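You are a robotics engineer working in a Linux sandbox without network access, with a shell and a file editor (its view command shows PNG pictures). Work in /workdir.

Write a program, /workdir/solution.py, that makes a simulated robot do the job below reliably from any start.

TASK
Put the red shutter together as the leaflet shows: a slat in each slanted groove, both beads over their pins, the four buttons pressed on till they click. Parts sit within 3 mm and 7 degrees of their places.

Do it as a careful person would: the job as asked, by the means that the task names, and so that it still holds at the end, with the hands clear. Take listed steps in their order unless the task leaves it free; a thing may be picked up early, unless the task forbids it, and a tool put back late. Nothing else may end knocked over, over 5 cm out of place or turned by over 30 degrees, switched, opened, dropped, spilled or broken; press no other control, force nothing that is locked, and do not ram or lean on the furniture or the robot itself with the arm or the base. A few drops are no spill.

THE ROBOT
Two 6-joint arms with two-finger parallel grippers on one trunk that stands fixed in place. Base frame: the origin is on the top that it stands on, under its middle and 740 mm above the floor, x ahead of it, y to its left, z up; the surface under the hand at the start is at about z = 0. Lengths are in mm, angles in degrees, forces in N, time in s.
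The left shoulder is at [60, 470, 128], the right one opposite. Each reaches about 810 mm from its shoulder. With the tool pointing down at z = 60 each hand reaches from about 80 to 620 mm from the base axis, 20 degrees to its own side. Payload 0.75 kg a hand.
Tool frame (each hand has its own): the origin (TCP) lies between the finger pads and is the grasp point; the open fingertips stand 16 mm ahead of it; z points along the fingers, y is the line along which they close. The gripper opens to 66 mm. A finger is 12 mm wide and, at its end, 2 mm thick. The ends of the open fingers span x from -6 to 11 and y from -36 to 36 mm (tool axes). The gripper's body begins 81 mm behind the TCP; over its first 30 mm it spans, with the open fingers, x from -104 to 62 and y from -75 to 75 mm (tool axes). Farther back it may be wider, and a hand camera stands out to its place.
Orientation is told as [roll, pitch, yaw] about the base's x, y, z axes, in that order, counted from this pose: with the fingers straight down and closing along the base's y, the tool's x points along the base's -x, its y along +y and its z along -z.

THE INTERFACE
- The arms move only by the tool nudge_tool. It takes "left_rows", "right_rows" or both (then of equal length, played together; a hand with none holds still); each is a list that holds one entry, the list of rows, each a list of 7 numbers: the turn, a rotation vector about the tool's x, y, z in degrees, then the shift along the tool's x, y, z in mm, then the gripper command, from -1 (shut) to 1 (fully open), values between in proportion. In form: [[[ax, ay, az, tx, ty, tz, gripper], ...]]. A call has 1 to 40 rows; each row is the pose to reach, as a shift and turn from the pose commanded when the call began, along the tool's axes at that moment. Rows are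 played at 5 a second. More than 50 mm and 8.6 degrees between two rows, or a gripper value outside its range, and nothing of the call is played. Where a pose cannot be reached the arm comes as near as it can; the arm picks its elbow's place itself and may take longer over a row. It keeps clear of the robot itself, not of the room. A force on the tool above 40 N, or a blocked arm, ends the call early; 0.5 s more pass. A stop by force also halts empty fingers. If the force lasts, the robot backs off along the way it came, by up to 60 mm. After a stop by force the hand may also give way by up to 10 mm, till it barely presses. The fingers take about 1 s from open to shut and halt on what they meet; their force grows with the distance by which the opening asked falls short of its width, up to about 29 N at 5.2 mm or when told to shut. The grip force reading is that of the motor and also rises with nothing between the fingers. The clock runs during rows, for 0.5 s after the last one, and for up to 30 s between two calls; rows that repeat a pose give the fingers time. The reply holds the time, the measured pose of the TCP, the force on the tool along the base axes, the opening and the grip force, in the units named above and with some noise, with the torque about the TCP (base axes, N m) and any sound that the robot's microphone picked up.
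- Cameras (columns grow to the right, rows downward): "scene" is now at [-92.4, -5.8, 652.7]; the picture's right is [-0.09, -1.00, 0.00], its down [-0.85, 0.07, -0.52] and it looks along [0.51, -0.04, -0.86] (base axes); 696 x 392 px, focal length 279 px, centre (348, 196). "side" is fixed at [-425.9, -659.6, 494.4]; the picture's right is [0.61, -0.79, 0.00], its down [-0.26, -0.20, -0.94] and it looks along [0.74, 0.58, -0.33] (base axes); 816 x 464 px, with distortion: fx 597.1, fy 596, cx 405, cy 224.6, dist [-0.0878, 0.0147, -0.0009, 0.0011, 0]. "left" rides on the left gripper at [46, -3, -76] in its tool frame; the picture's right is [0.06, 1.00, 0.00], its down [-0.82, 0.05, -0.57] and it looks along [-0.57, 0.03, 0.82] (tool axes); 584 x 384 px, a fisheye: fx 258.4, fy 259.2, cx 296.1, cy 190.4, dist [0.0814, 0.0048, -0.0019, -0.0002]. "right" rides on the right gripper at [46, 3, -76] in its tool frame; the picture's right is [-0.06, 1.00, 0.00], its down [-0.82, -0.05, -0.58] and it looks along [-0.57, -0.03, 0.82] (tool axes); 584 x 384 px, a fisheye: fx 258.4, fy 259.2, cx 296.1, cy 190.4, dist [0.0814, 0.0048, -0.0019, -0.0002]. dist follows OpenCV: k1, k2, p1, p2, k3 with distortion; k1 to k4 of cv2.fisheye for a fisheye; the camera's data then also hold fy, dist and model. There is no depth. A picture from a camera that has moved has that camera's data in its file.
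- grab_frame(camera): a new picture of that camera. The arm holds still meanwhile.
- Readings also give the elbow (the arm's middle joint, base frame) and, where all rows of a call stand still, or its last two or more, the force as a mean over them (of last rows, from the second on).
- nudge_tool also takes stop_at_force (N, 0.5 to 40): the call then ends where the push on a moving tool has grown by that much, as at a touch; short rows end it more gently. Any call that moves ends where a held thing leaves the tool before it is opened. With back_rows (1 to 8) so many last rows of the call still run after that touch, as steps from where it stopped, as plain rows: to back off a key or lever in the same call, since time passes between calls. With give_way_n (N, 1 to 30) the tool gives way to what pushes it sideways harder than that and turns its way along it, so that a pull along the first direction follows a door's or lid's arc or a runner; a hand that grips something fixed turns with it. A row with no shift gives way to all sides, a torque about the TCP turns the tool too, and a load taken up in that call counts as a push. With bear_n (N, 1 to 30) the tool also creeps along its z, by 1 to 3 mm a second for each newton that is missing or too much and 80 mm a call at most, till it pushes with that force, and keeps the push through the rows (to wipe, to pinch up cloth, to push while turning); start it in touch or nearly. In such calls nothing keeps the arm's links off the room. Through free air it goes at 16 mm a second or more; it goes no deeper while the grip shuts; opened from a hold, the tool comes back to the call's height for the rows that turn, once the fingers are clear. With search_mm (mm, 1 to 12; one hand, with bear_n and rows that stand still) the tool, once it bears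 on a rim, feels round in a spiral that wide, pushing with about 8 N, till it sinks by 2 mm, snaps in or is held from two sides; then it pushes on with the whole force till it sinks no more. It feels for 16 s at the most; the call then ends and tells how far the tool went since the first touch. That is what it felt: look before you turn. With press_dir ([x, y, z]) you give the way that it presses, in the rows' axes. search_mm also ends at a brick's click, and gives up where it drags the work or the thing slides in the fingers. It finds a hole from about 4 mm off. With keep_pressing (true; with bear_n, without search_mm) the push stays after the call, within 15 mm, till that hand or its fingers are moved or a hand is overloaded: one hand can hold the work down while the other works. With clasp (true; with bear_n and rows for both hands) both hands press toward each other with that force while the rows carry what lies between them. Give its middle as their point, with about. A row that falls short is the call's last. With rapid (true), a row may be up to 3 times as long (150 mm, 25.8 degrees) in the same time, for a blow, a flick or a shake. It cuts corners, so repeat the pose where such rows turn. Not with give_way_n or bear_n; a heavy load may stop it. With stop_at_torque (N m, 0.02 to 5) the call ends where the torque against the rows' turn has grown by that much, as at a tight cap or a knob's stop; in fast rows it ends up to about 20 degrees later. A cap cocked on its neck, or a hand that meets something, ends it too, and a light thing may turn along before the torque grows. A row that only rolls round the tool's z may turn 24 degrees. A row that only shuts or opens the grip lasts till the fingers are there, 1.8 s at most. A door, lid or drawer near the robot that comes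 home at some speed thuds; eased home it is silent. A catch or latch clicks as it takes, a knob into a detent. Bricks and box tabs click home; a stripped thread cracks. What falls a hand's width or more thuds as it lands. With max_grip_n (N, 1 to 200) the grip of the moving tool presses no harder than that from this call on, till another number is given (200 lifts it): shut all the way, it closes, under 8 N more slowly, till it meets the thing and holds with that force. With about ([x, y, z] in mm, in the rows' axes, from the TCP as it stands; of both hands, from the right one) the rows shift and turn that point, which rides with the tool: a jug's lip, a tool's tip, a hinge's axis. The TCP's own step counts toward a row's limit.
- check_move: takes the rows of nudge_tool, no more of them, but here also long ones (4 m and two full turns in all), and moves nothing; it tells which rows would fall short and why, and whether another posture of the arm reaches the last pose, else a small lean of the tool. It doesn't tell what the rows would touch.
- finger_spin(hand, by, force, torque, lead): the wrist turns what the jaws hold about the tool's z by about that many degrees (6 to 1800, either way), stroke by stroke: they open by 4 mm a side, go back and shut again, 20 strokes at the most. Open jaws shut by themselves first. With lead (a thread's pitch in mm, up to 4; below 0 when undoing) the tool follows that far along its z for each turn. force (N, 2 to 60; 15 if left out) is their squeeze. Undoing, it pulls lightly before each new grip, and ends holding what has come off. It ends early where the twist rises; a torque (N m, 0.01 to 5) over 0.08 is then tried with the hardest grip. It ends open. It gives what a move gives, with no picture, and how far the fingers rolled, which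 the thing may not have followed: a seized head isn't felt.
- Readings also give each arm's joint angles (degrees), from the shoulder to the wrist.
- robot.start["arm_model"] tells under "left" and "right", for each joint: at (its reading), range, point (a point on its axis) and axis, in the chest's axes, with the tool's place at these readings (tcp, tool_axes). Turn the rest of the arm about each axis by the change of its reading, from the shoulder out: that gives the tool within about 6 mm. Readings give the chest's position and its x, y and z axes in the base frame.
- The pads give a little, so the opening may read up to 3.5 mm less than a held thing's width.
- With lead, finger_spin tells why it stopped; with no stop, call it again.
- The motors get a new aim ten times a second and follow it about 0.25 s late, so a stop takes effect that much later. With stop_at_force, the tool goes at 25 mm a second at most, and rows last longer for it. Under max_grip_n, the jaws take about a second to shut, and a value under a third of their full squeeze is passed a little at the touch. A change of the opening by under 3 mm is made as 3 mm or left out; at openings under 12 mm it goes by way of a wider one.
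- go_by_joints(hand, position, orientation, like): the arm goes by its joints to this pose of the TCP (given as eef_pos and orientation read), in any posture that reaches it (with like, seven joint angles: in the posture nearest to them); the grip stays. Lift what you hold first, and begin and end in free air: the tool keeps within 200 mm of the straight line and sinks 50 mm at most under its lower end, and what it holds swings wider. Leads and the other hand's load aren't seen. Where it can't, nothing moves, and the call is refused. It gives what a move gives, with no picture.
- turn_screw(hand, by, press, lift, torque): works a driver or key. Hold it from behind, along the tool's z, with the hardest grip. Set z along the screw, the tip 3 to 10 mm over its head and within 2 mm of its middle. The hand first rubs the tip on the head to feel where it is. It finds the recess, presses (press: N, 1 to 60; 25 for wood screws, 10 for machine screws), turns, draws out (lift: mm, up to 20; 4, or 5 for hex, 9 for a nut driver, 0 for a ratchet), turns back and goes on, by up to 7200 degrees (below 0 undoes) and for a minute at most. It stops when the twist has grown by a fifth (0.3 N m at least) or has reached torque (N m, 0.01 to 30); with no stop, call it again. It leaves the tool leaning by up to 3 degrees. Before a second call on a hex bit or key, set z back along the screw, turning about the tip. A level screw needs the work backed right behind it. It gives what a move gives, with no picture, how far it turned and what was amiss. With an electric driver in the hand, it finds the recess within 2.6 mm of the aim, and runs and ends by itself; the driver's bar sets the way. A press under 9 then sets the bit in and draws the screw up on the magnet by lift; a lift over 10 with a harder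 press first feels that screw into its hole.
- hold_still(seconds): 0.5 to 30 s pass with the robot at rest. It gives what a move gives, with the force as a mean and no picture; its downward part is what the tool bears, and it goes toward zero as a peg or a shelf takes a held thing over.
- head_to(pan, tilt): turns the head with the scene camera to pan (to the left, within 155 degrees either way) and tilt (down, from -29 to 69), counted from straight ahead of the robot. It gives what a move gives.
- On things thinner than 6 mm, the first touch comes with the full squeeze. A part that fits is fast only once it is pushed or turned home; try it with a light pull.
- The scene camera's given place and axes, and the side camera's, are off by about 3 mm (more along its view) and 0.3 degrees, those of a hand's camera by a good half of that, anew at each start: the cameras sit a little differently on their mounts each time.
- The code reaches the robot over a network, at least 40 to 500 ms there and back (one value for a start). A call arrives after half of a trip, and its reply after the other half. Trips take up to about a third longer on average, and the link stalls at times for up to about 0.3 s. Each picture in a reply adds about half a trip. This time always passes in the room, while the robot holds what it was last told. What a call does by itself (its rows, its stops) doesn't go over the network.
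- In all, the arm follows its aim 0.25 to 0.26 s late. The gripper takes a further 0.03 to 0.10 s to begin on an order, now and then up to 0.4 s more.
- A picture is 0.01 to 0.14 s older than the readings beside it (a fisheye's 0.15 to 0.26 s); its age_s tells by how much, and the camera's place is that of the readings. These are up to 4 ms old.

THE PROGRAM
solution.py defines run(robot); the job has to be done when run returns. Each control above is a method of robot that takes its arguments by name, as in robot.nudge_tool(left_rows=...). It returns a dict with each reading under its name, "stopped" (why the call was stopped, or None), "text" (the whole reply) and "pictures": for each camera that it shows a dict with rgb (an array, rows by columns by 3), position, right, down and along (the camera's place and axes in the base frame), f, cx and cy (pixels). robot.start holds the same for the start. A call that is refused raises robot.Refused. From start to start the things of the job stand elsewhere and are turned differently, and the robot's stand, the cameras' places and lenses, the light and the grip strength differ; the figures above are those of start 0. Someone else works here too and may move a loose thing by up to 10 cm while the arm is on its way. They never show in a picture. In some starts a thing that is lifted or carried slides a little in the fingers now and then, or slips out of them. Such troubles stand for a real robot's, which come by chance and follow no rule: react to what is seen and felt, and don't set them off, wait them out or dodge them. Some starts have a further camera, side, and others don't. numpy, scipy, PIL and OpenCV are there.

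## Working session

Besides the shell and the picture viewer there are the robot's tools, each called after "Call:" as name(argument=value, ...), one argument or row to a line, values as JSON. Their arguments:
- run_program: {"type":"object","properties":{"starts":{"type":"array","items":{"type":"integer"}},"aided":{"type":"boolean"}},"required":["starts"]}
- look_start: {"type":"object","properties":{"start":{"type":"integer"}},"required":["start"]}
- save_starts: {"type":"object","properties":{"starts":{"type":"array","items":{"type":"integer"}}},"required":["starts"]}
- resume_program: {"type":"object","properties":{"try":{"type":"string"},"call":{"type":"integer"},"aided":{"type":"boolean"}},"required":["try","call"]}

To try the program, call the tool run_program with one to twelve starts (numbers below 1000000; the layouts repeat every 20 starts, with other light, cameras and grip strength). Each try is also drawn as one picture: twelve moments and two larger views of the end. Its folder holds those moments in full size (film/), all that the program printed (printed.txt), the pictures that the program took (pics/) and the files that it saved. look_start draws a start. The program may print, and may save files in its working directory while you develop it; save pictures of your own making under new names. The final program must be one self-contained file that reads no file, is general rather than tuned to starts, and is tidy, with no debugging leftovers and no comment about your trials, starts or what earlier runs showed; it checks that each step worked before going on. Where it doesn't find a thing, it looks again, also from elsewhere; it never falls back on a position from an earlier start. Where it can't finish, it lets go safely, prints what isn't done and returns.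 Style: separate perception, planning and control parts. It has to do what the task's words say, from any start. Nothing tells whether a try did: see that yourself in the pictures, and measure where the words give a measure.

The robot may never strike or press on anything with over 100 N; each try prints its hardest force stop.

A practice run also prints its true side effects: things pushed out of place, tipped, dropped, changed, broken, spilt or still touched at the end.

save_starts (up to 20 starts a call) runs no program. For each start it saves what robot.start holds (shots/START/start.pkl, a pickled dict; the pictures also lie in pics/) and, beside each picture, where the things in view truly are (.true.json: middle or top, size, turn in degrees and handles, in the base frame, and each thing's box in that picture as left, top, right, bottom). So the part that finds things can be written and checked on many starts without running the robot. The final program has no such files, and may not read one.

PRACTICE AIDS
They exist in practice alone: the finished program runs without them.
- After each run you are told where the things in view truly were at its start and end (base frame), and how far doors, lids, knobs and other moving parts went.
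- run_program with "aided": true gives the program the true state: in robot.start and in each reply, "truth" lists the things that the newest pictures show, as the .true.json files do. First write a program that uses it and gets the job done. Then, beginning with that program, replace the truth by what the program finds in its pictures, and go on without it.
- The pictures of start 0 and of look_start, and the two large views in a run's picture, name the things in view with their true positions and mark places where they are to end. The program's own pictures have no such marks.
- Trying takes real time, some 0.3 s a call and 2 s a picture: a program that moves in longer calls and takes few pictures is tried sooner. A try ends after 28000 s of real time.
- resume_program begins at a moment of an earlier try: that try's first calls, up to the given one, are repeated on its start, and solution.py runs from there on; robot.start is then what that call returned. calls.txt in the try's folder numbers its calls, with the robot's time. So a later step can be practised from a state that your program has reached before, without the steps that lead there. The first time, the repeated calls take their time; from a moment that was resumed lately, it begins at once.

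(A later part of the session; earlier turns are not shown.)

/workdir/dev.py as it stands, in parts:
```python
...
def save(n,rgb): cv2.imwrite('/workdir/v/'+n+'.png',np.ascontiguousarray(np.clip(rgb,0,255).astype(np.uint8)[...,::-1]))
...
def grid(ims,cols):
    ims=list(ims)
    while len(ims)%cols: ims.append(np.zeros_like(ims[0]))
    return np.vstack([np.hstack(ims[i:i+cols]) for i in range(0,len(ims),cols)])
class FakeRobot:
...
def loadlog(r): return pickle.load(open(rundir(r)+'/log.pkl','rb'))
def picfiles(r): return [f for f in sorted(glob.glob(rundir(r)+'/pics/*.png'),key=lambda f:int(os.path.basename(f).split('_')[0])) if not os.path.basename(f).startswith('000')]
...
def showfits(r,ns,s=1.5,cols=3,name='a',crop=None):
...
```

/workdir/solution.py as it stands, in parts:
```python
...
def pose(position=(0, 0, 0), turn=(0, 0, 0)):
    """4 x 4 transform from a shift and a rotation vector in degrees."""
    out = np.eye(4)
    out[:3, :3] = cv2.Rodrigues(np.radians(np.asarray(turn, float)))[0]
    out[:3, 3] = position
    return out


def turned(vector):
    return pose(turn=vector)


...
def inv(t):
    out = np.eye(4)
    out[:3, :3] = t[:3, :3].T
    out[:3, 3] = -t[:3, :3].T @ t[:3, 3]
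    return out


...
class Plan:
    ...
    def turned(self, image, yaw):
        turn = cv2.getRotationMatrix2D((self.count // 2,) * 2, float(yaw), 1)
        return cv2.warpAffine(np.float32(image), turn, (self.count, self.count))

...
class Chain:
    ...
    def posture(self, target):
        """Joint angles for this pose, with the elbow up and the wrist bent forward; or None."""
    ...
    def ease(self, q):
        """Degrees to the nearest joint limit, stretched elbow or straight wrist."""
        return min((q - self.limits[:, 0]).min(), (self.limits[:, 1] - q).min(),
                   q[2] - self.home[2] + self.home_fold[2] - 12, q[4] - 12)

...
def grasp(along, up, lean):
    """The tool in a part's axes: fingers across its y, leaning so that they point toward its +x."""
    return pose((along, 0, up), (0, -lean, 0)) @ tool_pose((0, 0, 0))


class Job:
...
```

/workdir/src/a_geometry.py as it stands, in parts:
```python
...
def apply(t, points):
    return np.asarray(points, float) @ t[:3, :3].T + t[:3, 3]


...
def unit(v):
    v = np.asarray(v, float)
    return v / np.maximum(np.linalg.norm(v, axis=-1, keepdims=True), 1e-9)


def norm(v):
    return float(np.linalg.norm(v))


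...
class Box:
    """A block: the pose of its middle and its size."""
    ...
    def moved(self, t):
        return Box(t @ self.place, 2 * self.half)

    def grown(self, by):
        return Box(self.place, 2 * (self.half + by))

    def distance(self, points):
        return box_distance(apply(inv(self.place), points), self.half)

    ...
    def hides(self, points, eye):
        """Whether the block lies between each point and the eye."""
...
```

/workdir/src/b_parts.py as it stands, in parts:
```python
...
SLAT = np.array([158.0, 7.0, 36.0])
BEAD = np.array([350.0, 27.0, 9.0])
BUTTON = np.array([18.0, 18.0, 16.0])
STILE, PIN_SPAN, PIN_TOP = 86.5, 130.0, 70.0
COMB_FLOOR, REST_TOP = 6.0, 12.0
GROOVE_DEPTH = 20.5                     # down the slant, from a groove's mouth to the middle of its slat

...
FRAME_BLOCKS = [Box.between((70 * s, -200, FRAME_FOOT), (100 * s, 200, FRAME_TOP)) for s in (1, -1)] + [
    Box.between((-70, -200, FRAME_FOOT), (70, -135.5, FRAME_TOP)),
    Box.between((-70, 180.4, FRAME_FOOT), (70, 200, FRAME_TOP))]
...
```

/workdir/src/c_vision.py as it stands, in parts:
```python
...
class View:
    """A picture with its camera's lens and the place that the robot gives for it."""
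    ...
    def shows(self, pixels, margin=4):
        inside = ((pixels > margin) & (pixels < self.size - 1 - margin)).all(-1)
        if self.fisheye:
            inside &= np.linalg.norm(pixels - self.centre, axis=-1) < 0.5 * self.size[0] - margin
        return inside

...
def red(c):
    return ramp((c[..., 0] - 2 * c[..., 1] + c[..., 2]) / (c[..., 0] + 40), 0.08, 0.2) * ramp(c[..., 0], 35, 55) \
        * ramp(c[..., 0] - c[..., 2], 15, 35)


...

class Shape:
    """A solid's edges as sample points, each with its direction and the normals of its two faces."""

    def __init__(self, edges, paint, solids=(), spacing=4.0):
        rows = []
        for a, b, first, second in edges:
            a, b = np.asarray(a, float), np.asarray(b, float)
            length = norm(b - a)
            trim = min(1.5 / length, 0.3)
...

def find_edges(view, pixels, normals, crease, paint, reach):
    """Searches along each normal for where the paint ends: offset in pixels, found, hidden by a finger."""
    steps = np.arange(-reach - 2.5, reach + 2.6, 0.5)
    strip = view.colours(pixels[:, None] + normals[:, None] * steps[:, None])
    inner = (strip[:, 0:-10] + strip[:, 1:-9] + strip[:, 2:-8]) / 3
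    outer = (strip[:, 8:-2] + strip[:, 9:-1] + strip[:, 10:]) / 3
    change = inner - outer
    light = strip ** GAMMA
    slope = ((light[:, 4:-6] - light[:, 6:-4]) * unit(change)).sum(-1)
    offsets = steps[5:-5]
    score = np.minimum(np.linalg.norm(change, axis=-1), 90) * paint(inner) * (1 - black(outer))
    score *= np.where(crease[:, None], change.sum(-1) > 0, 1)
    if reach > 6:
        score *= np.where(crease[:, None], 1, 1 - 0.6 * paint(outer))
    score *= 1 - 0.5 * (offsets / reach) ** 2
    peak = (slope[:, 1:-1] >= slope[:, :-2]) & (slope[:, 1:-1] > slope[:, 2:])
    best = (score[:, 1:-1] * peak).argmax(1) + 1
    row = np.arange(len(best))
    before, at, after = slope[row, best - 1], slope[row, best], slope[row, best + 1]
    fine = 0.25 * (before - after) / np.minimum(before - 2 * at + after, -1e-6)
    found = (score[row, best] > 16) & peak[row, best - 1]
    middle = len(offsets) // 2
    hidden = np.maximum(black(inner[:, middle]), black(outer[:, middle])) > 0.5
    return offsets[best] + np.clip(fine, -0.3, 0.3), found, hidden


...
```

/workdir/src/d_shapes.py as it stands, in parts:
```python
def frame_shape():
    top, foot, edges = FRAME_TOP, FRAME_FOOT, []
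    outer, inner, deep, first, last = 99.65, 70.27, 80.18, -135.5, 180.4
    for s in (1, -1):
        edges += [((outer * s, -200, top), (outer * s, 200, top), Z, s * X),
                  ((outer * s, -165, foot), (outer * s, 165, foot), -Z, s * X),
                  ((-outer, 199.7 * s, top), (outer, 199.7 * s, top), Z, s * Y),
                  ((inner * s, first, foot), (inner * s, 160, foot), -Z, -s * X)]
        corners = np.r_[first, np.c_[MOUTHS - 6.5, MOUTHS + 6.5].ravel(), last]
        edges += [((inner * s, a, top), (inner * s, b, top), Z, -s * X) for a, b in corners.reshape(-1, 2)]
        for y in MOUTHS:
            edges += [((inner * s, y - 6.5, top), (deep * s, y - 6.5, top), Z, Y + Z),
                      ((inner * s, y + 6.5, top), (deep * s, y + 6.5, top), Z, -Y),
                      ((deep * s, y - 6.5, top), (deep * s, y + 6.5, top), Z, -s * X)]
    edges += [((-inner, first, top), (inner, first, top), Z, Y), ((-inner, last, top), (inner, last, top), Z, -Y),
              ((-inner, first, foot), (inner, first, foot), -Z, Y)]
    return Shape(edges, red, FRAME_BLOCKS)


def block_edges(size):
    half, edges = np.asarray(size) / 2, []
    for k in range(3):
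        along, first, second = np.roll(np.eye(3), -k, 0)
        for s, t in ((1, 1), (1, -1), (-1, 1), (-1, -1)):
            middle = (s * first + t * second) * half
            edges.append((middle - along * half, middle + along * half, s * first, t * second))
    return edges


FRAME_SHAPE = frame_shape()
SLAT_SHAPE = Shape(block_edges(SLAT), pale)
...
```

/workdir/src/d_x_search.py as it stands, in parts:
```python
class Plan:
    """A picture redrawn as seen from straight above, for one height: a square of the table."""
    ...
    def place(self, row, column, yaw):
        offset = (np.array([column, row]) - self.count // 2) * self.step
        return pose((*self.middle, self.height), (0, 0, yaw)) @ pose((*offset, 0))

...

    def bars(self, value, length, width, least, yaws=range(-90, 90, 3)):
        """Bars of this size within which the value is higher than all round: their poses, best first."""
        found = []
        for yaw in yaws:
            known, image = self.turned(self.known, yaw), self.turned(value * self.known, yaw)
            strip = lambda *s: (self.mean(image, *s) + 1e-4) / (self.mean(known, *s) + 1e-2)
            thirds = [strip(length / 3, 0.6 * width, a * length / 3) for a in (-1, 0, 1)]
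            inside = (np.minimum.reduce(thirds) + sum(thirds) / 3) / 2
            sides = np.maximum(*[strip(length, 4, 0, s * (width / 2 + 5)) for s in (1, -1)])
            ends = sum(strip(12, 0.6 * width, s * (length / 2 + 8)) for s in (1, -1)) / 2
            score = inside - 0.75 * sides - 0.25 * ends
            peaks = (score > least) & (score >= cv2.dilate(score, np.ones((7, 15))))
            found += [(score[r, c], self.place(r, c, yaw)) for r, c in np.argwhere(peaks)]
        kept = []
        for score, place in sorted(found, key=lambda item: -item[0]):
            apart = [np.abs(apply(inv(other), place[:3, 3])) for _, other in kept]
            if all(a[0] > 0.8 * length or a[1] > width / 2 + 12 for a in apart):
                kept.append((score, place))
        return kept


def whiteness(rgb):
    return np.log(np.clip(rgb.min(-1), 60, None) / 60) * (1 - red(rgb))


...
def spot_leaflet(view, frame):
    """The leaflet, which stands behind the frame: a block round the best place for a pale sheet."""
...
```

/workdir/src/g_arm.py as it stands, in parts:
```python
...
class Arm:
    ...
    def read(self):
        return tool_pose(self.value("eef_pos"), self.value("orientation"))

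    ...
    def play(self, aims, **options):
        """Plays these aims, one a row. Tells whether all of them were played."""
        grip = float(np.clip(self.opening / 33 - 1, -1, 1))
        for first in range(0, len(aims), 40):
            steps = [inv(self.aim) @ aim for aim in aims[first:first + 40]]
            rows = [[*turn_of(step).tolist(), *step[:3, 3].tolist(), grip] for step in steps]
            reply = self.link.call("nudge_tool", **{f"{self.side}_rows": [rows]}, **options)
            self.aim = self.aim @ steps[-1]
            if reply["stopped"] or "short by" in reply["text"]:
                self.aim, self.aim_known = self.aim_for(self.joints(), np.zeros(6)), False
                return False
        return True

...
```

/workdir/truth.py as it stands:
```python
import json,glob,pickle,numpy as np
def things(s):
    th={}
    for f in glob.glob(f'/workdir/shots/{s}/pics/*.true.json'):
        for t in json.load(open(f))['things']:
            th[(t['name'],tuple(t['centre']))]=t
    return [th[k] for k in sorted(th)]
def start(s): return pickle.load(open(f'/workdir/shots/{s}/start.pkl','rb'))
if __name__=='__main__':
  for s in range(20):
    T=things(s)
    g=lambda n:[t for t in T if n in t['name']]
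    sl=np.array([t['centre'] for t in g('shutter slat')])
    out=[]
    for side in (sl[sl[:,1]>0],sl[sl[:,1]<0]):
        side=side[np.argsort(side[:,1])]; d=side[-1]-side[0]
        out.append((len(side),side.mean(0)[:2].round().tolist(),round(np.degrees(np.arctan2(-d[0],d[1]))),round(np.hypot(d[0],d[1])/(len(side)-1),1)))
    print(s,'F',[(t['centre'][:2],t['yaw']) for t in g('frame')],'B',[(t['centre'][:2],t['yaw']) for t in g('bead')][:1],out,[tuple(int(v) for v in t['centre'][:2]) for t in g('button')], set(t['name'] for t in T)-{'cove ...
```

```bash
cd /workdir && cat runs/010_start0/printed.txt | head -20; python3 -c "
from dev import *
showfits(10,[6,7,9,10,12,20,21,22,23,24][:9],1.15)
print([l for l in loadlog(10) if l[0]=='call'][-2:])
" | cut -c1-2500
```

```text
[[-1.29 -0.54  0.45  3.3  -0.05 -1.76]
 [ 0.    0.04 -0.08 -0.03  0.26  0.  ]
 [ 1.05 -0.55 -1.86  0.03 -0.01 -0.04]
 [ 2.33  3.53  0.05 -0.    0.    0.  ]]
slat 0 84 1.0 [ 1.66  0.41 -0.42  0.01  0.03 -0.06] [ 385.8  -241.33   23.58]
 at [ 0.45  0.8   0.37  0.04  0.24 -0.16]
 w 5.9 28.4
 held 65 0.88 [ 0.91 -0.88 -0.83 -0.   -0.44 -0.03] in groove [-1.74  0.57 55.65] [ 0.03 -0.32 -0.09]
  now [-0.56 -0.26 48.31] [-0.1   0.16 -0.16] [-2.9, -2.4, -1.2]
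 held 63 0.88 [ 0.95 -0.95 -0.72 -0.   -0.44 -0.02] in groove [-0.66  0.16 48.58] [-0.08  0.17 -0.21]
  now [ 0.68 -0.14 16.47] [ 0.01 -0.14 -0.34] [-4.8, -5.3, 1.5]
 down 53 0.82 [ 0.77  0.21 15.92] [ 0.01 -0.86 -0.27]
 seated 62 0.9 [ 0.23  0.04 -0.93] [-0.05  1.2  -0.09]
slat 1 82 0.99 [ 0.42  0.39 -0.36  0.    0.03 -0.04] [ 398.61 -272.37   23.64]
 at [ 0.62  0.71  1.06  0.09 -0.05 -0.  ]
 w 5.9 28.8
 held 60 0.83 [ 0.93 -0.9   0.26 -0.   -0.44  0.01] in groove [ 0.    0.18 54.67] [ 0.23 -0.44 -0.05]
  now [-0.65  0.09 47.96] [ 0.15  0.12 -0.2 ] [-3.7, -2.4, -2.9]
 held 64 0.89 [ 0.95 -0.97  0.55 -0.   -0.55  0.03] in groove [-0.55  0.43 47.96] [ 0.21  0.03 -0.23]
  now [ 0.37 -0.03 16.42] [ 0.03 -0.01 -0.09] [-5.5, -6.7, 1.6]Traceback (most recent call last):
  File "<string>", line 3, in <module>
    showfits(10,[6,7,9,10,12,20,21,22,23,24][:9],1.15)
    ~~~~~~~~^^^^^^^^^^^^^^^^^^^^^^^^^^^^^^^^^^^^^^^^^^
  File "/workdir/dev.py", line 34, in showfits
    v=loadview(r,n); im=cv2.resize(v.rgb,None,fx=s,fy=s,interpolation=cv2.INTER_CUBIC).clip(0,255).astype(np.uint8)
  File "/workdir/dev.py", line 28, in loadview
    f=picfiles(r)[n]
      ~~~~~~~~~~~^^^
IndexError: list index out of range
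```

View /workdir/v/a.png

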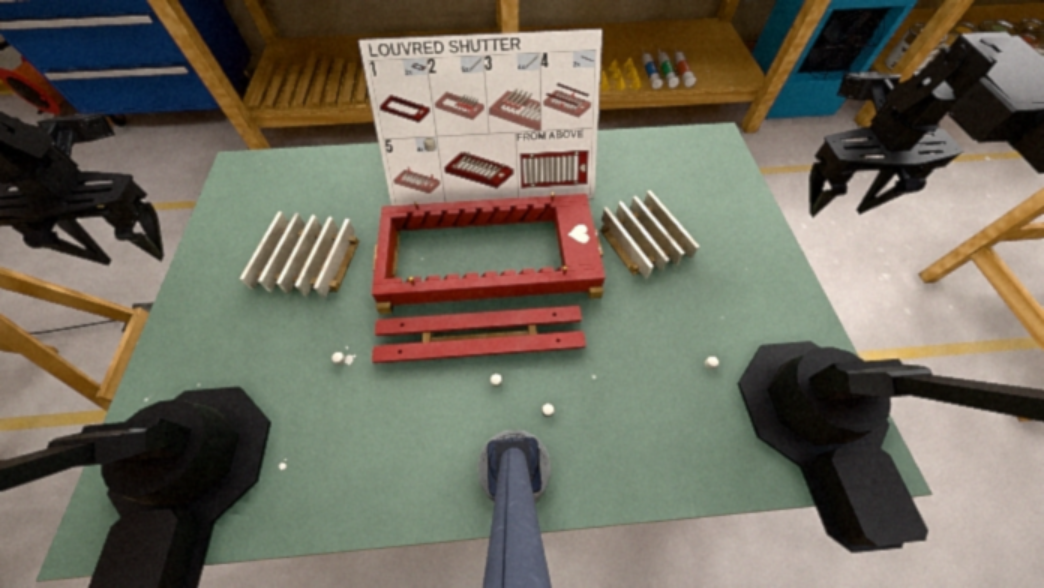

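```bash
cd /workdir && python3 -c "
from dev import *
showfits(10,[6,7,9,10,11,18,19,20,21],1.15)
L=[l for l in loadlog(10) if l[0]=='call']
for l in L[-3:]: print(l[1],l[2],l[4].get('right_eef_pos'),l[4].get('right_joint angles'),l[4].get('right_width'), np.array(l[3].get('right_rows',[[0]])[0]).round(1).tolist())
" | cut -c1-1500
```

```text
67 grab_frame None None None [0]
68 nudge_tool [417.9, -388.5, 94.2] [14.3, 6.8, 0.0, 108.0, -3.1, 65.3, -6.3] 25.9 [[-0.4, -0.4, -0.3, -1.9, 4.4, -3.0, -0.2], [-0.3, -0.5, -0.1, -2.6, 11.3, -17.3, -0.2], [1.8, -1.3, -2.0, -12.6, -2.7, -37.1, -0.2], [6.2, -1.5, -4.5, -24.5, -44.6, -47.9, -0.2], [10.0, -1.8, -7.3, -36.9, -82.3, -62.3, -0.2], [14.0, -1.7, -9.9, -46.5, -120.3, -77.4, -0.2], [17.9, -1.1, -12.4, -53.2, -158.5, -93.3, -0.2], [21.8, 0.1, -14.9, -57.1, -196.5, -109.8, -0.2], [25.6, 1.7, -17.2, -57.9, -234.1, -126.9, -0.2], [29.3, 3.9, -19.4, -55.7, -271.1, -144.3, -0.2], [30.7, 4.9, -20.3, -54.0, -285.7, -151.3, -0.2], [31.4, 5.4, -20.7, -52.9, -292.9, -154.9, -0.2], [31.4, 5.4, -20.7, -52.9, -292.9, -154.9, -0.2]]
69 grab_frame None None None [0]
```

View /workdir/v/a.png

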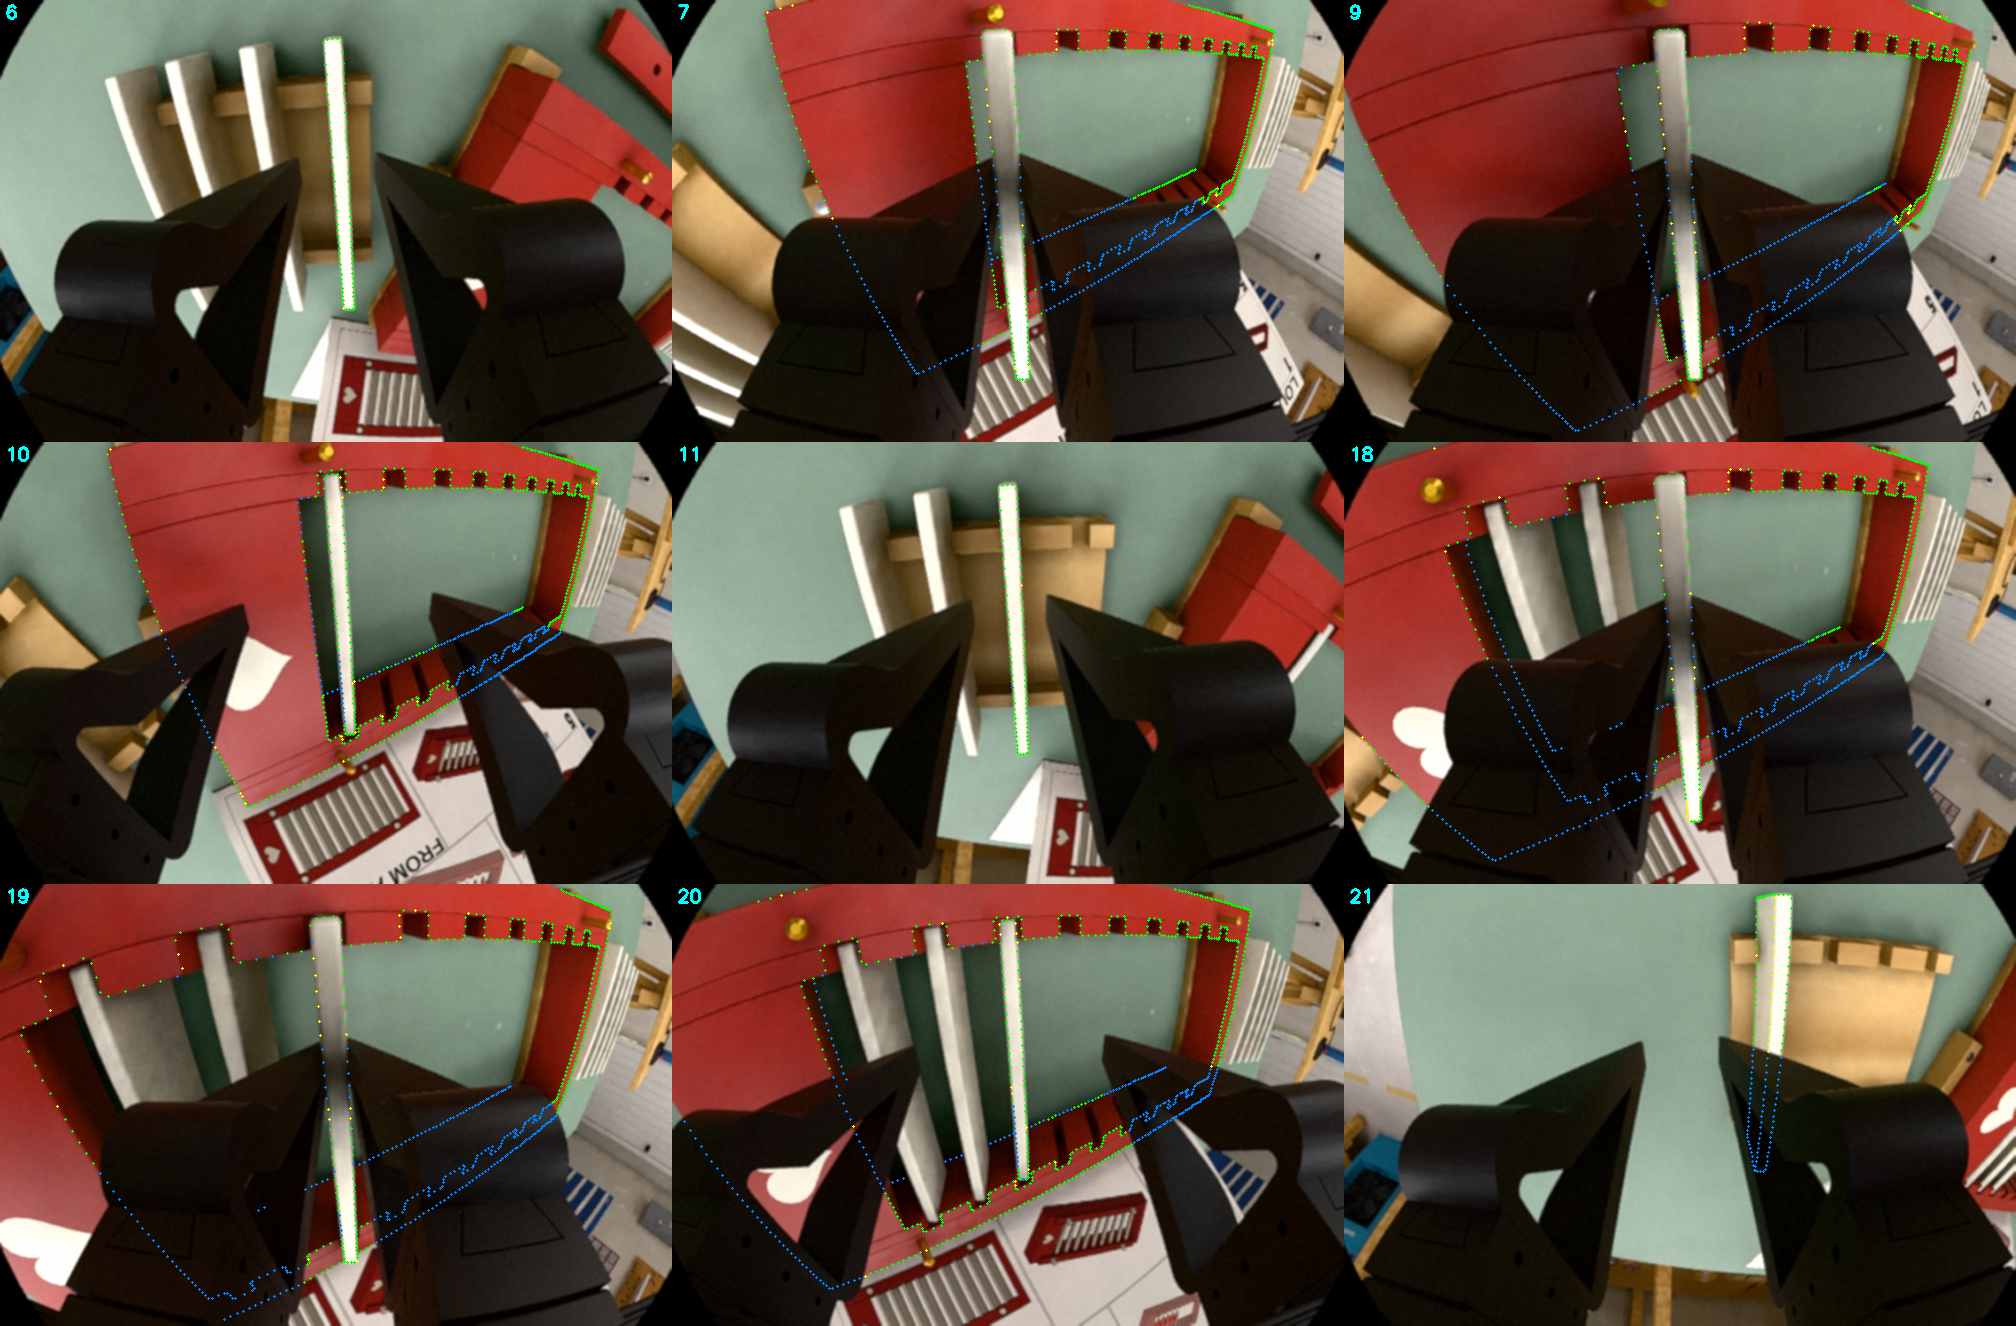

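```bash
cd /workdir && grep -n "slat" runs/010_start0/printed.txt; python3 -c "
from dev import *
L=loadlog(10)
for l in L:
    if l[0]=='fit' and l[1] in (16,21): print(l[3],(l[12]@l[4]).round(2),(l[12]@l[9]).round(2))
for l in L[-12:]:
    if l[0]=='land': print(l[3:])
for l in [l for l in L if l[0]=='call'][-7:]: print(l[1],l[2],l[4].get('right_eef_pos'),l[4].get('right_orientation'),l[4].get('right_joint angles'))
" | cut -c1-1500
```

```text
5:slat 0 84 1.0 [ 1.66  0.41 -0.42  0.01  0.03 -0.06] [ 385.8  -241.33   23.58]
14:slat 1 82 0.99 [ 0.42  0.39 -0.36  0.    0.03 -0.04] [ 398.61 -272.37   23.64]
23:slat 2 80 0.98 [-0.09  0.13 -0.46 -0.01  0.04  0.04] [ 410.29 -304.38   23.54]
32:slat 3 47 0.69 [-1.71  0.46 -0.17  0.99  0.32  0.48] [ 423.44 -336.94   23.83]
SLAT_SHAPE [[   0.93   -0.36    0.    410.38]
 [   0.36    0.93   -0.   -304.51]
 [  -0.     -0.      1.     24.  ]
 [   0.      0.      0.      1.  ]] [[   0.93   -0.36    0.    410.29]
 [   0.36    0.93    0.   -304.38]
 [  -0.      0.      1.     23.54]
 [   0.      0.      0.      1.  ]]
SLAT_SHAPE [[   0.93   -0.36   -0.    425.15]
 [   0.36    0.93   -0.   -337.4 ]
 [  -0.     -0.      1.     24.  ]
 [   0.      0.      0.      1.  ]] [[   0.93   -0.37    0.01  423.44]
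 [   0.37    0.93   -0.02 -336.94]
 [   0.      0.02    1.     23.83]
 [   0.      0.      0.      1.  ]]
(array([-1., -1.,  1., -1.,  1.,  0.]), array([-0.35, -1.94, -0.06,  0.1 , -0.05, -0.03]), array([-0.21, -1.82, -0.09, -0.13,  0.21, -0.01]))
(array([-1., -1.,  1., -1.,  1., -1.]), array([-7.51,  0.5 , -3.77,  0.13,  1.5 , -7.86]), array([-0.24, -1.43, -0.05, -0.14,  0.2 , -0.22]))
63 grab_frame None None None
64 nudge_tool [354.8, -34.9, 56.4] [28.2, -0.5, 1.4] [49.1, 26.1, 0.0, 91.5, 26.9, 43.8, 30.9]
65 nudge_tool [355.8, -59.5, 91.6] [27.7, -0.3, 1.3] [46.9, 20.3, 0.0, 93.3, 25.5, 48.5, 31.4]
66 nudge_tool [355.6, -60.2, 92.8] [27.7, -0.3, 1.3] [46.9, 20.1, 0.0, 93.4, 25.4, 48.7, 31.5]
67 grab_frame None None None
68 nudge_tool [417.9, -388.5, 94.2] [-2.8, 0.3, 21.8] [14.3, 6.8, 0.0, 108.0, -3.1, 65.3, -6.3]
69 grab_frame None None None
```

```bash
cd /workdir && python3 - <<'E'
p='src/g_arm.py'; s=open(p).read()
s=s.replace('''            steps = [inv(self.aim) @ aim for aim in aims[first:first + 40]]
''','''            some = aims[first:first + 40]
            steps = [inv(self.aim) @ aim for aim in some]
''').replace("self.aim = self.aim @ steps[-1]","self.aim = some[-1]")
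open(p,'w').write(s)
p='src/b_parts.py'; s=open(p).read()
s=s.replace("GROOVE_DEPTH = 20.5 ","GROOVE_DEPTH = 21.8 ")
open(p,'w').write(s)
E
cat > t9.py <<'E'
from dev import *
import itertools
J=Job(FakeRobot(0)); L,R=J.arms
res=[]
for x,z,spin,elev,yaw in itertools.product((200,280,360),(200,280,360),range(0,360,30),(-25,0,25),(-25,0,25)):
    S=pose((x,0,z),(0,0,yaw))@turned((-90+elev,0,0))@turned((0,0,spin))
    for name,flip in (('sym',(0,180,0)),('par',(180,0,0))):
        a=L.chain.posture(S@grasp(-32 if name=='sym' else 20,14,0)); b=R.chain.posture(S@turned(flip)@grasp(-32,14,0))
        if a is None or b is None: continue
        e=min(L.chain.ease(a),R.chain.ease(b)); far=max(np.abs(a[[3,5]]).max(),np.abs(b[[3,5]]).max())
        res.append((name,e,far,x,z,spin,elev,yaw,a,b))
for name in('sym','par'):
    for r in sorted([r for r in res if r[0]==name],key=lambda r:-min(r[1],30)+.3*r[2])[:8]: print(r[0],round(r[1]),round(r[2]),r[3:8],r[8].round(),r[9].round())
E
python3 t9.py
```

```text
sym 38 112 (360, 360, 270, 0, 0) [  41.    9.   97.  104.   52. -112.] [40.  7. 88. 94. 50. 83.]
sym 38 112 (360, 360, 90, 0, 0) [41.  7. 88. 94. 50. 83.] [  41.    9.   97.  104.   52. -112.]
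sym 30 112 (280, 360, 300, 0, 0) [ 51.  -3. 112. 112.  42. -89.] [ 47.  -2. 100.  99.  43. 108.]
sym 30 112 (280, 360, 120, 0, 0) [ 47.  -2. 100.  99.  43. 108.] [ 51.  -3. 112. 112.  42. -89.]
sym 38 113 (360, 360, 300, 0, 0) [ 42.   7. 100. 105.  50. -82.] [ 39.   9.  86.  94.  51. 113.]
sym 38 113 (360, 360, 120, 0, 0) [ 39.   9.  86.  94.  51. 113.] [ 42.   7. 100. 105.  50. -82.]
sym 42 115 (360, 280, 300, 0, 0) [ 42.  13. 108. 115.  55. -99.] [ 39.  13.  97. 105.  54.  95.]
sym 42 115 (360, 280, 120, 0, 0) [ 39.  13.  97. 105.  54.  95.] [ 42.  13. 108. 115.  55. -99.]
par 35 99 (360, 360, 30, 0, 0) [39. 11. 91. 99. 52. 15.] [43.  4. 96. 99. 47. 17.]
par 36 101 (360, 360, 60, 0, 0) [ 40.  10.  94. 101.  52.  42.] [42.  5. 92. 96. 48. 51.]
par 36 101 (360, 360, 0, 0, 0) [ 39.  11.  89.  98.  52. -13.] [ 44.   4.  99. 101.  48. -17.]
par 38 102 (360, 360, 90, 0, 0) [ 41.   9.  96. 102.  51.  71.] [40.  7. 88. 94. 50. 83.]
par 37 104 (360, 360, 330, 0, 0) [ 39.  10.  88.  97.  52. -41.] [ 43.   5. 100. 104.  49. -50.]
par 38 105 (360, 360, 300, 0, 0) [ 40.   9.  89.  96.  51. -69.] [ 42.   7. 100. 105.  50. -82.]
par 30 110 (280, 360, 120, 0, 0) [ 51.  -3. 110. 110.  42.  94.] [ 47.  -2. 100.  99.  43. 108.]
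par 39 111 (360, 280, 30, 0, 0) [ 39.  16. 100. 109.  56.  -2.] [ 43.   8. 106. 111.  51.  -1.]
```

```bash
cd /workdir && cat > t9.py <<'E'
from dev import *
import truth
def crop(f,x,y,r,s): 
    im=cv2.imread(f)[...,::-1][max(0,y-r):max(0,y-r)+2*r,x-r:x+r]; return cv2.resize(im,(480,480),interpolation=cv2.INTER_CUBIC)
P='runs/003_start0/pics/'
save('a',grid([crop(P+'072_right.png',294,180,30,8),crop(P+'072_right.png',232,270,30,8),crop(P+'064_right.png',368,52,30,8),crop(P+'064_right.png',400,100,90,8),
  crop(picfiles(10)[10],283,12,20,8),crop(picfiles(10)[20],108,38,20,8),crop(P+'064_right.png',334,278,24,8),crop(P+'061_right.png',470,100,100,8)],4))
fr={0:(390,20),7:(340,-30),14:(390,20),16:(390,20)}
for k in range(20):
    T=truth.things(k); c=fr.get(k) or [t for t in T if 'frame' in t['name']][0]['centre']
    b=max([t for t in T if 'bead' in t['name']],key=lambda t:t['centre'][0]); B=pose(b['centre'],(0,0,b['yaw']))
    print(k,[(round(c[0]-100-apply(B,[a,13.5,0])[0]),round(apply(B,[a,0,0])[1]-c[1])) for a in(-95,95)],end='; ')
E
python3 t9.py
```

```text
0 [(34, 118), (34, -72)]; 1 [(20, 74), (27, -116)]; 2 [(73, 98), (43, -90)]; 3 [(46, 77), (53, -113)]; 4 [(28, 95), (28, -95)]; 5 [(38, 74), (35, -116)]; 6 [(40, 113), (37, -77)]; 7 [(22, 127), (31, -63)]; 8 [(29, -23), (22, -213)]; 9 [(20, 58), (23, -132)]; 10 [(32, 117), (45, -73)]; 11 [(24, 79), (24, -111)]; 12 [(19, 48), (26, -142)]; 13 [(29, 30), (52, -158)]; 14 [(31, 153), (44, -37)]; 15 [(62, 72), (79, -118)]; 16 [(80, 53), (63, -137)]; 17 [(57, 69), (60, -121)]; 18 [(19, 64), (26, -126)]; 19 [(36, 53), (39, -137)]; 
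```

View /workdir/v/a.png

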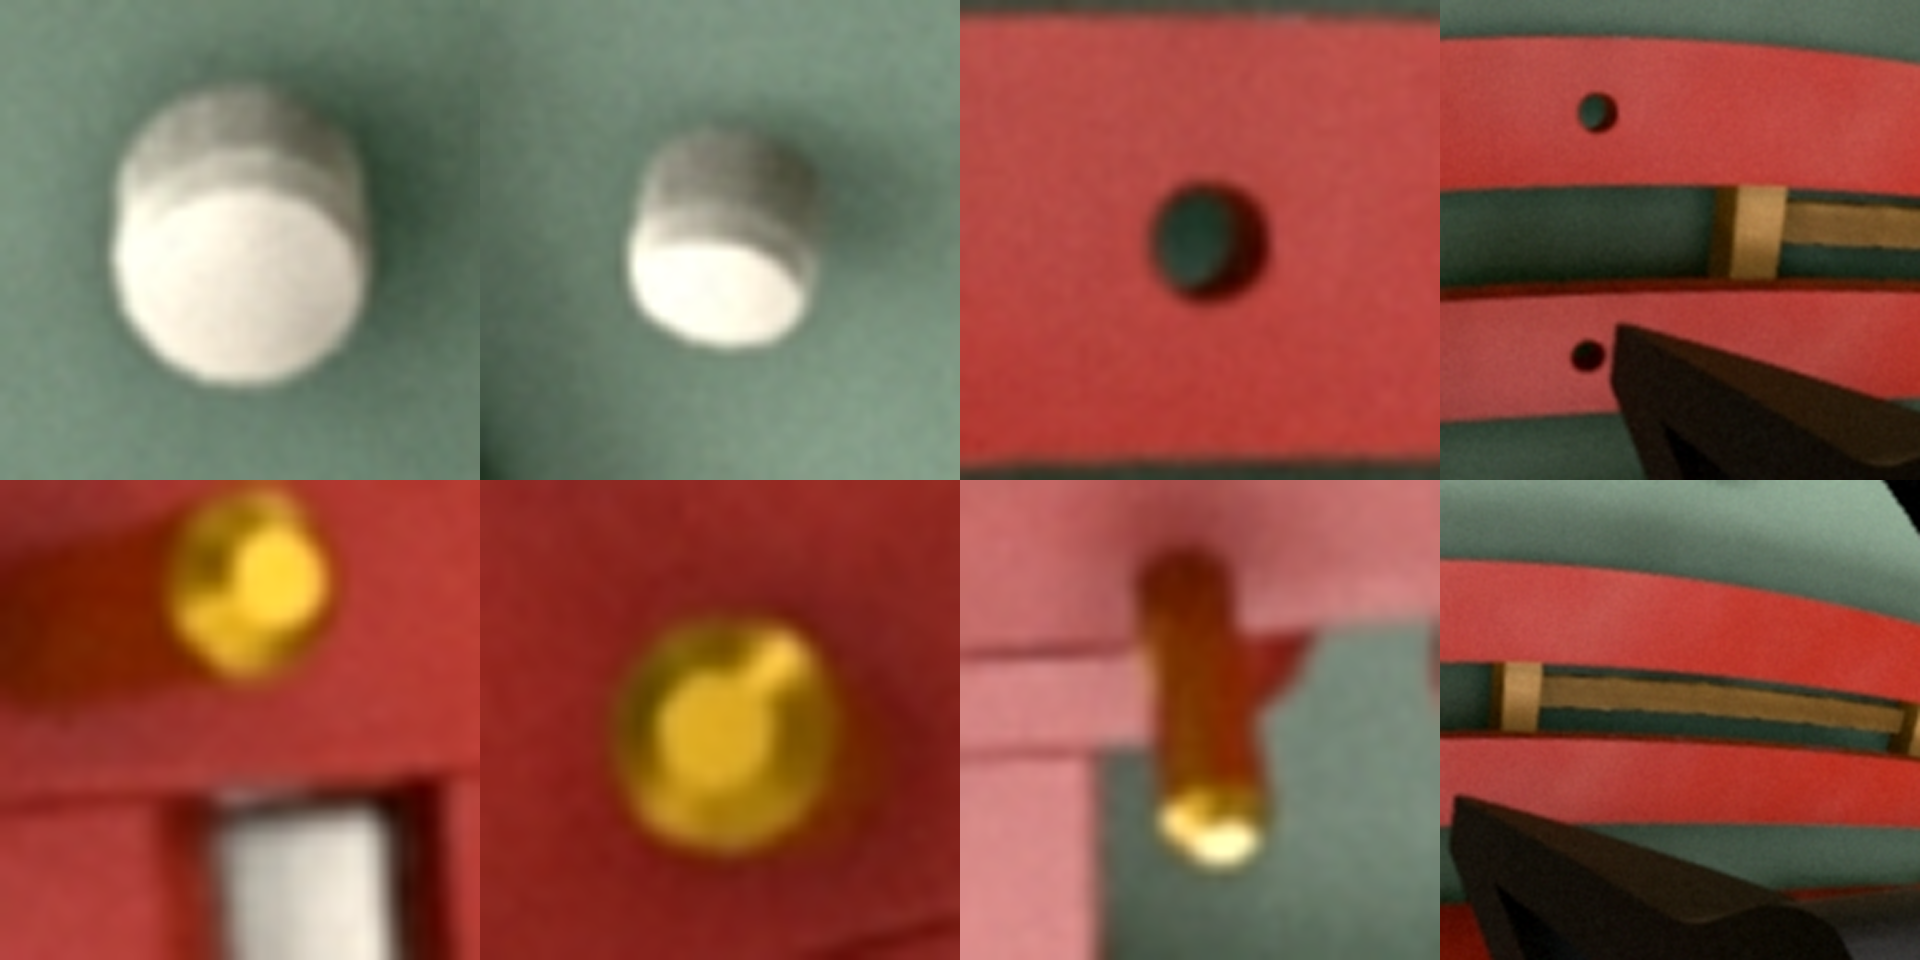

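```bash
cd /workdir
python3 - <<'E'
p='src/c_vision.py'; s=open(p).read()
a=s.index('class Shape:'); b=s.index('def find_edges')
s=s[:a]+'''def edge(a, b, first, second, smooth=False):
    """Sample points along a straight edge, each with its direction and the normals of its two faces."""
    a, b = np.asarray(a, float), np.asarray(b, float)
    trim = min(1.5 / norm(b - a), 0.3)
    return [(a + t * (b - a), unit(b - a), unit(first), unit(second), np.full(3, smooth))
            for t in np.linspace(trim, 1 - trim, max(3, int(norm(b - a) / 4)))]


def rim(middle, radius, face, wall, count):
    """Sample points round a level circle between a flat face and a wall that looks outward (1) or inward (-1)."""
    outs = [np.array([np.cos(a), np.sin(a), 0]) for a in np.arange(count) * 2 * np.pi / count]
    return [(middle + radius * out, np.cross(Z, out), face, wall * out, np.zeros(3)) for out in outs]


class Shape:
    """A solid's edges, its paint, and the blocks of it that may hide an edge."""

    def __init__(self, samples, paint, solids=()):
        self.points, self.along, self.first, self.second, smooth = np.array(samples, float).transpose(1, 0, 2)
        self.smooth, self.paint, self.solids = smooth[:, 0] > 0, paint, list(solids)

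    def visible(self, view, seen, blockers):
        """Edge points in view, for the pose `seen` in the camera's axes: index, pixel, outward normal, crease."""
        eye = inv(seen)[:3, 3]
        sight = unit(eye - self.points)
        one, two = (sight * self.first).sum(1), (sight * self.second).sum(1)
        pixels = view.pixels(apply(seen, self.points))
        keep = np.where(self.smooth, one * two < 0, np.maximum(one, two) > 0.1) & view.shows(pixels)
        lifted = self.points + 0.3 * (self.first + self.second)
        for box in self.solids + [b.moved(inv(seen)) for b in blockers]:
            keep[keep] = ~box.hides(lifted[keep], eye)
        index = np.flatnonzero(keep)
        own = np.where(((one > 0.1) | (one > two))[index, None], self.first[index], self.second[index])
        other = self.first[index] + self.second[index] - own
        inward = own * (own * other).sum(1, keepdims=True) - other
        tangent = unit(view.pixels(apply(seen, self.points[index] + 0.2 * self.along[index])) - pixels[index])
        normal = tangent[:, ::-1] * [1, -1]
        side = view.pixels(apply(seen, self.points[index] + 0.2 * inward)) - pixels[index]
        normal *= -np.sign((side * normal).sum(1, keepdims=True))
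        return index, pixels[index], normal, np.minimum(one, two)[index] > 0


'''+s[b:]
open(p,'w').write(s)
p='src/d_shapes.py'; s=open(p).read()
s=s.replace("return Shape(edges, red, FRAME_BLOCKS)","return Shape([sample for e in edges for sample in edge(*e)], red, FRAME_BLOCKS)")
s=s.replace("edges.append((middle - along * half, middle + along * half, s * first, t * second))","edges += edge(middle - along * half, middle + along * half, s * first, t * second)")
s=s[:s.index('FRAME_SHAPE =')]+'''def bead_shape():
    holes = [rim(X * s * PIN_SPAN + Z * BEAD[2] / 2, 3.6, Z, -1, 16) for s in (1, -1)]
    return Shape(block_edges(BEAD - [0.5, 0.5, 0]) + holes[0] + holes[1], red)


def button_shape():
    radius, half = BUTTON[0] / 2, BUTTON[2] / 2
    samples = rim(Z * half, radius - 1, Z, 1, 28) + rim(-Z * half, radius - 0.3, -Z, 1, 28)
    for angle in range(0, 360, 15):
        out, before, after = (turned((0, 0, angle + a))[:3, 0] for a in (0, -7.5, 7.5))
        samples += edge(out * radius - Z * half, out * radius + Z * half, before, after, smooth=True)
    return Shape(samples, pale)


FRAME_SHAPE = frame_shape()
SLAT_SHAPE = Shape(block_edges(SLAT), pale)
BEAD_SHAPE = bead_shape()
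BUTTON_SHAPE = button_shape()

'''
open(p,'w').write(s)
p='src/d_x_search.py'; s=open(p).read()
s=s.replace("def bars(self, value, length, width, least, yaws=range(-90, 90, 3)):","def bars(self, value, length, width, margin, least, yaws=range(-90, 90, 3)):").replace("s * (width / 2 + 5))","s * (width / 2 + margin))")
s=s.replace('''

def whiteness''','''
    def dots(self, value, least):
        """Round spots of a button's size within which the value is higher than all round, best first."""
        reach = int(22 / self.step)
        radius = np.hypot(*np.mgrid[-reach:reach + 1, -reach:reach + 1]) * self.step
        over = lambda image, mask: cv2.filter2D(np.float32(image), -1, np.float32(mask / mask.sum()))
        ring = (radius > 16) & (radius < 21)
        score = over(value * self.known, radius < 9) - over(value * self.known, ring) / (over(self.known, ring) + 1e-3)
        peaks = (score > least) & (score >= cv2.dilate(score, np.uint8(radius < 15))) & (over(self.known, ring) > 0.4)
        return sorted(((score[r, c], self.place(r, c, 0)) for r, c in np.argwhere(peaks)), key=lambda item: -item[0])


def whiteness''')
open(p,'w').write(s)
E
cat > t8.py <<'E'
from dev import *
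import truth,time
for k in range(20):
    J=Job(FakeRobot(k)); st=J.link.reading; v=View(st['pictures']['scene']); T=truth.things(k)
    fixed=[b.moved(J.frame).grown(3) for b in FRAME_BLOCKS]+[spot_leaflet(v,J.frame)]+J.own
    t=time.time()
    near=lambda name,found,n:[(round(float(s),2),round(min(norm(np.array(t['centre'][:2])-b[:2,3]) for t in T if name in t['name']))) for s,b in found][:n]
    p=Plan(v,(200,0),800,21,3,fixed); bb=p.bars(red(p.rgb),350,27,11,.4)
    sl=[Box(pose(t['centre']),(175,60,40)) for t in T if 'shutter slat' in t['name']]
    p=Plan(v,(230,0),1200,10,2,fixed); dd=[d for d in p.dots(whiteness(p.rgb),.15) if all(b.distance(d[1][:3,3])>15 for b in sl)]
    print(k,near('bead',bb,4),near('button',dd,8),round(time.time()-t,1))
E
python3 t8.py
```

```text
0 [] [] 2.5
1 [] [] 2.1
2 [] [] 1.8
3 [] [] 1.9
4 [] [] 1.8
5 [] [] 1.8
6 [] [] 1.8
7 [] [] 1.7
8 [] [] 1.8
9 [] [] 1.8
10 [] [] 1.8
11 [] [] 1.9
12 [] [] 2.3
13 [] [] 1.8
14 [] [] 1.8
15 [] [] 1.9
16 [] [] 1.8
17 [] [] 2.0
18 [] [] 2.0
19 [] [] 1.7
```

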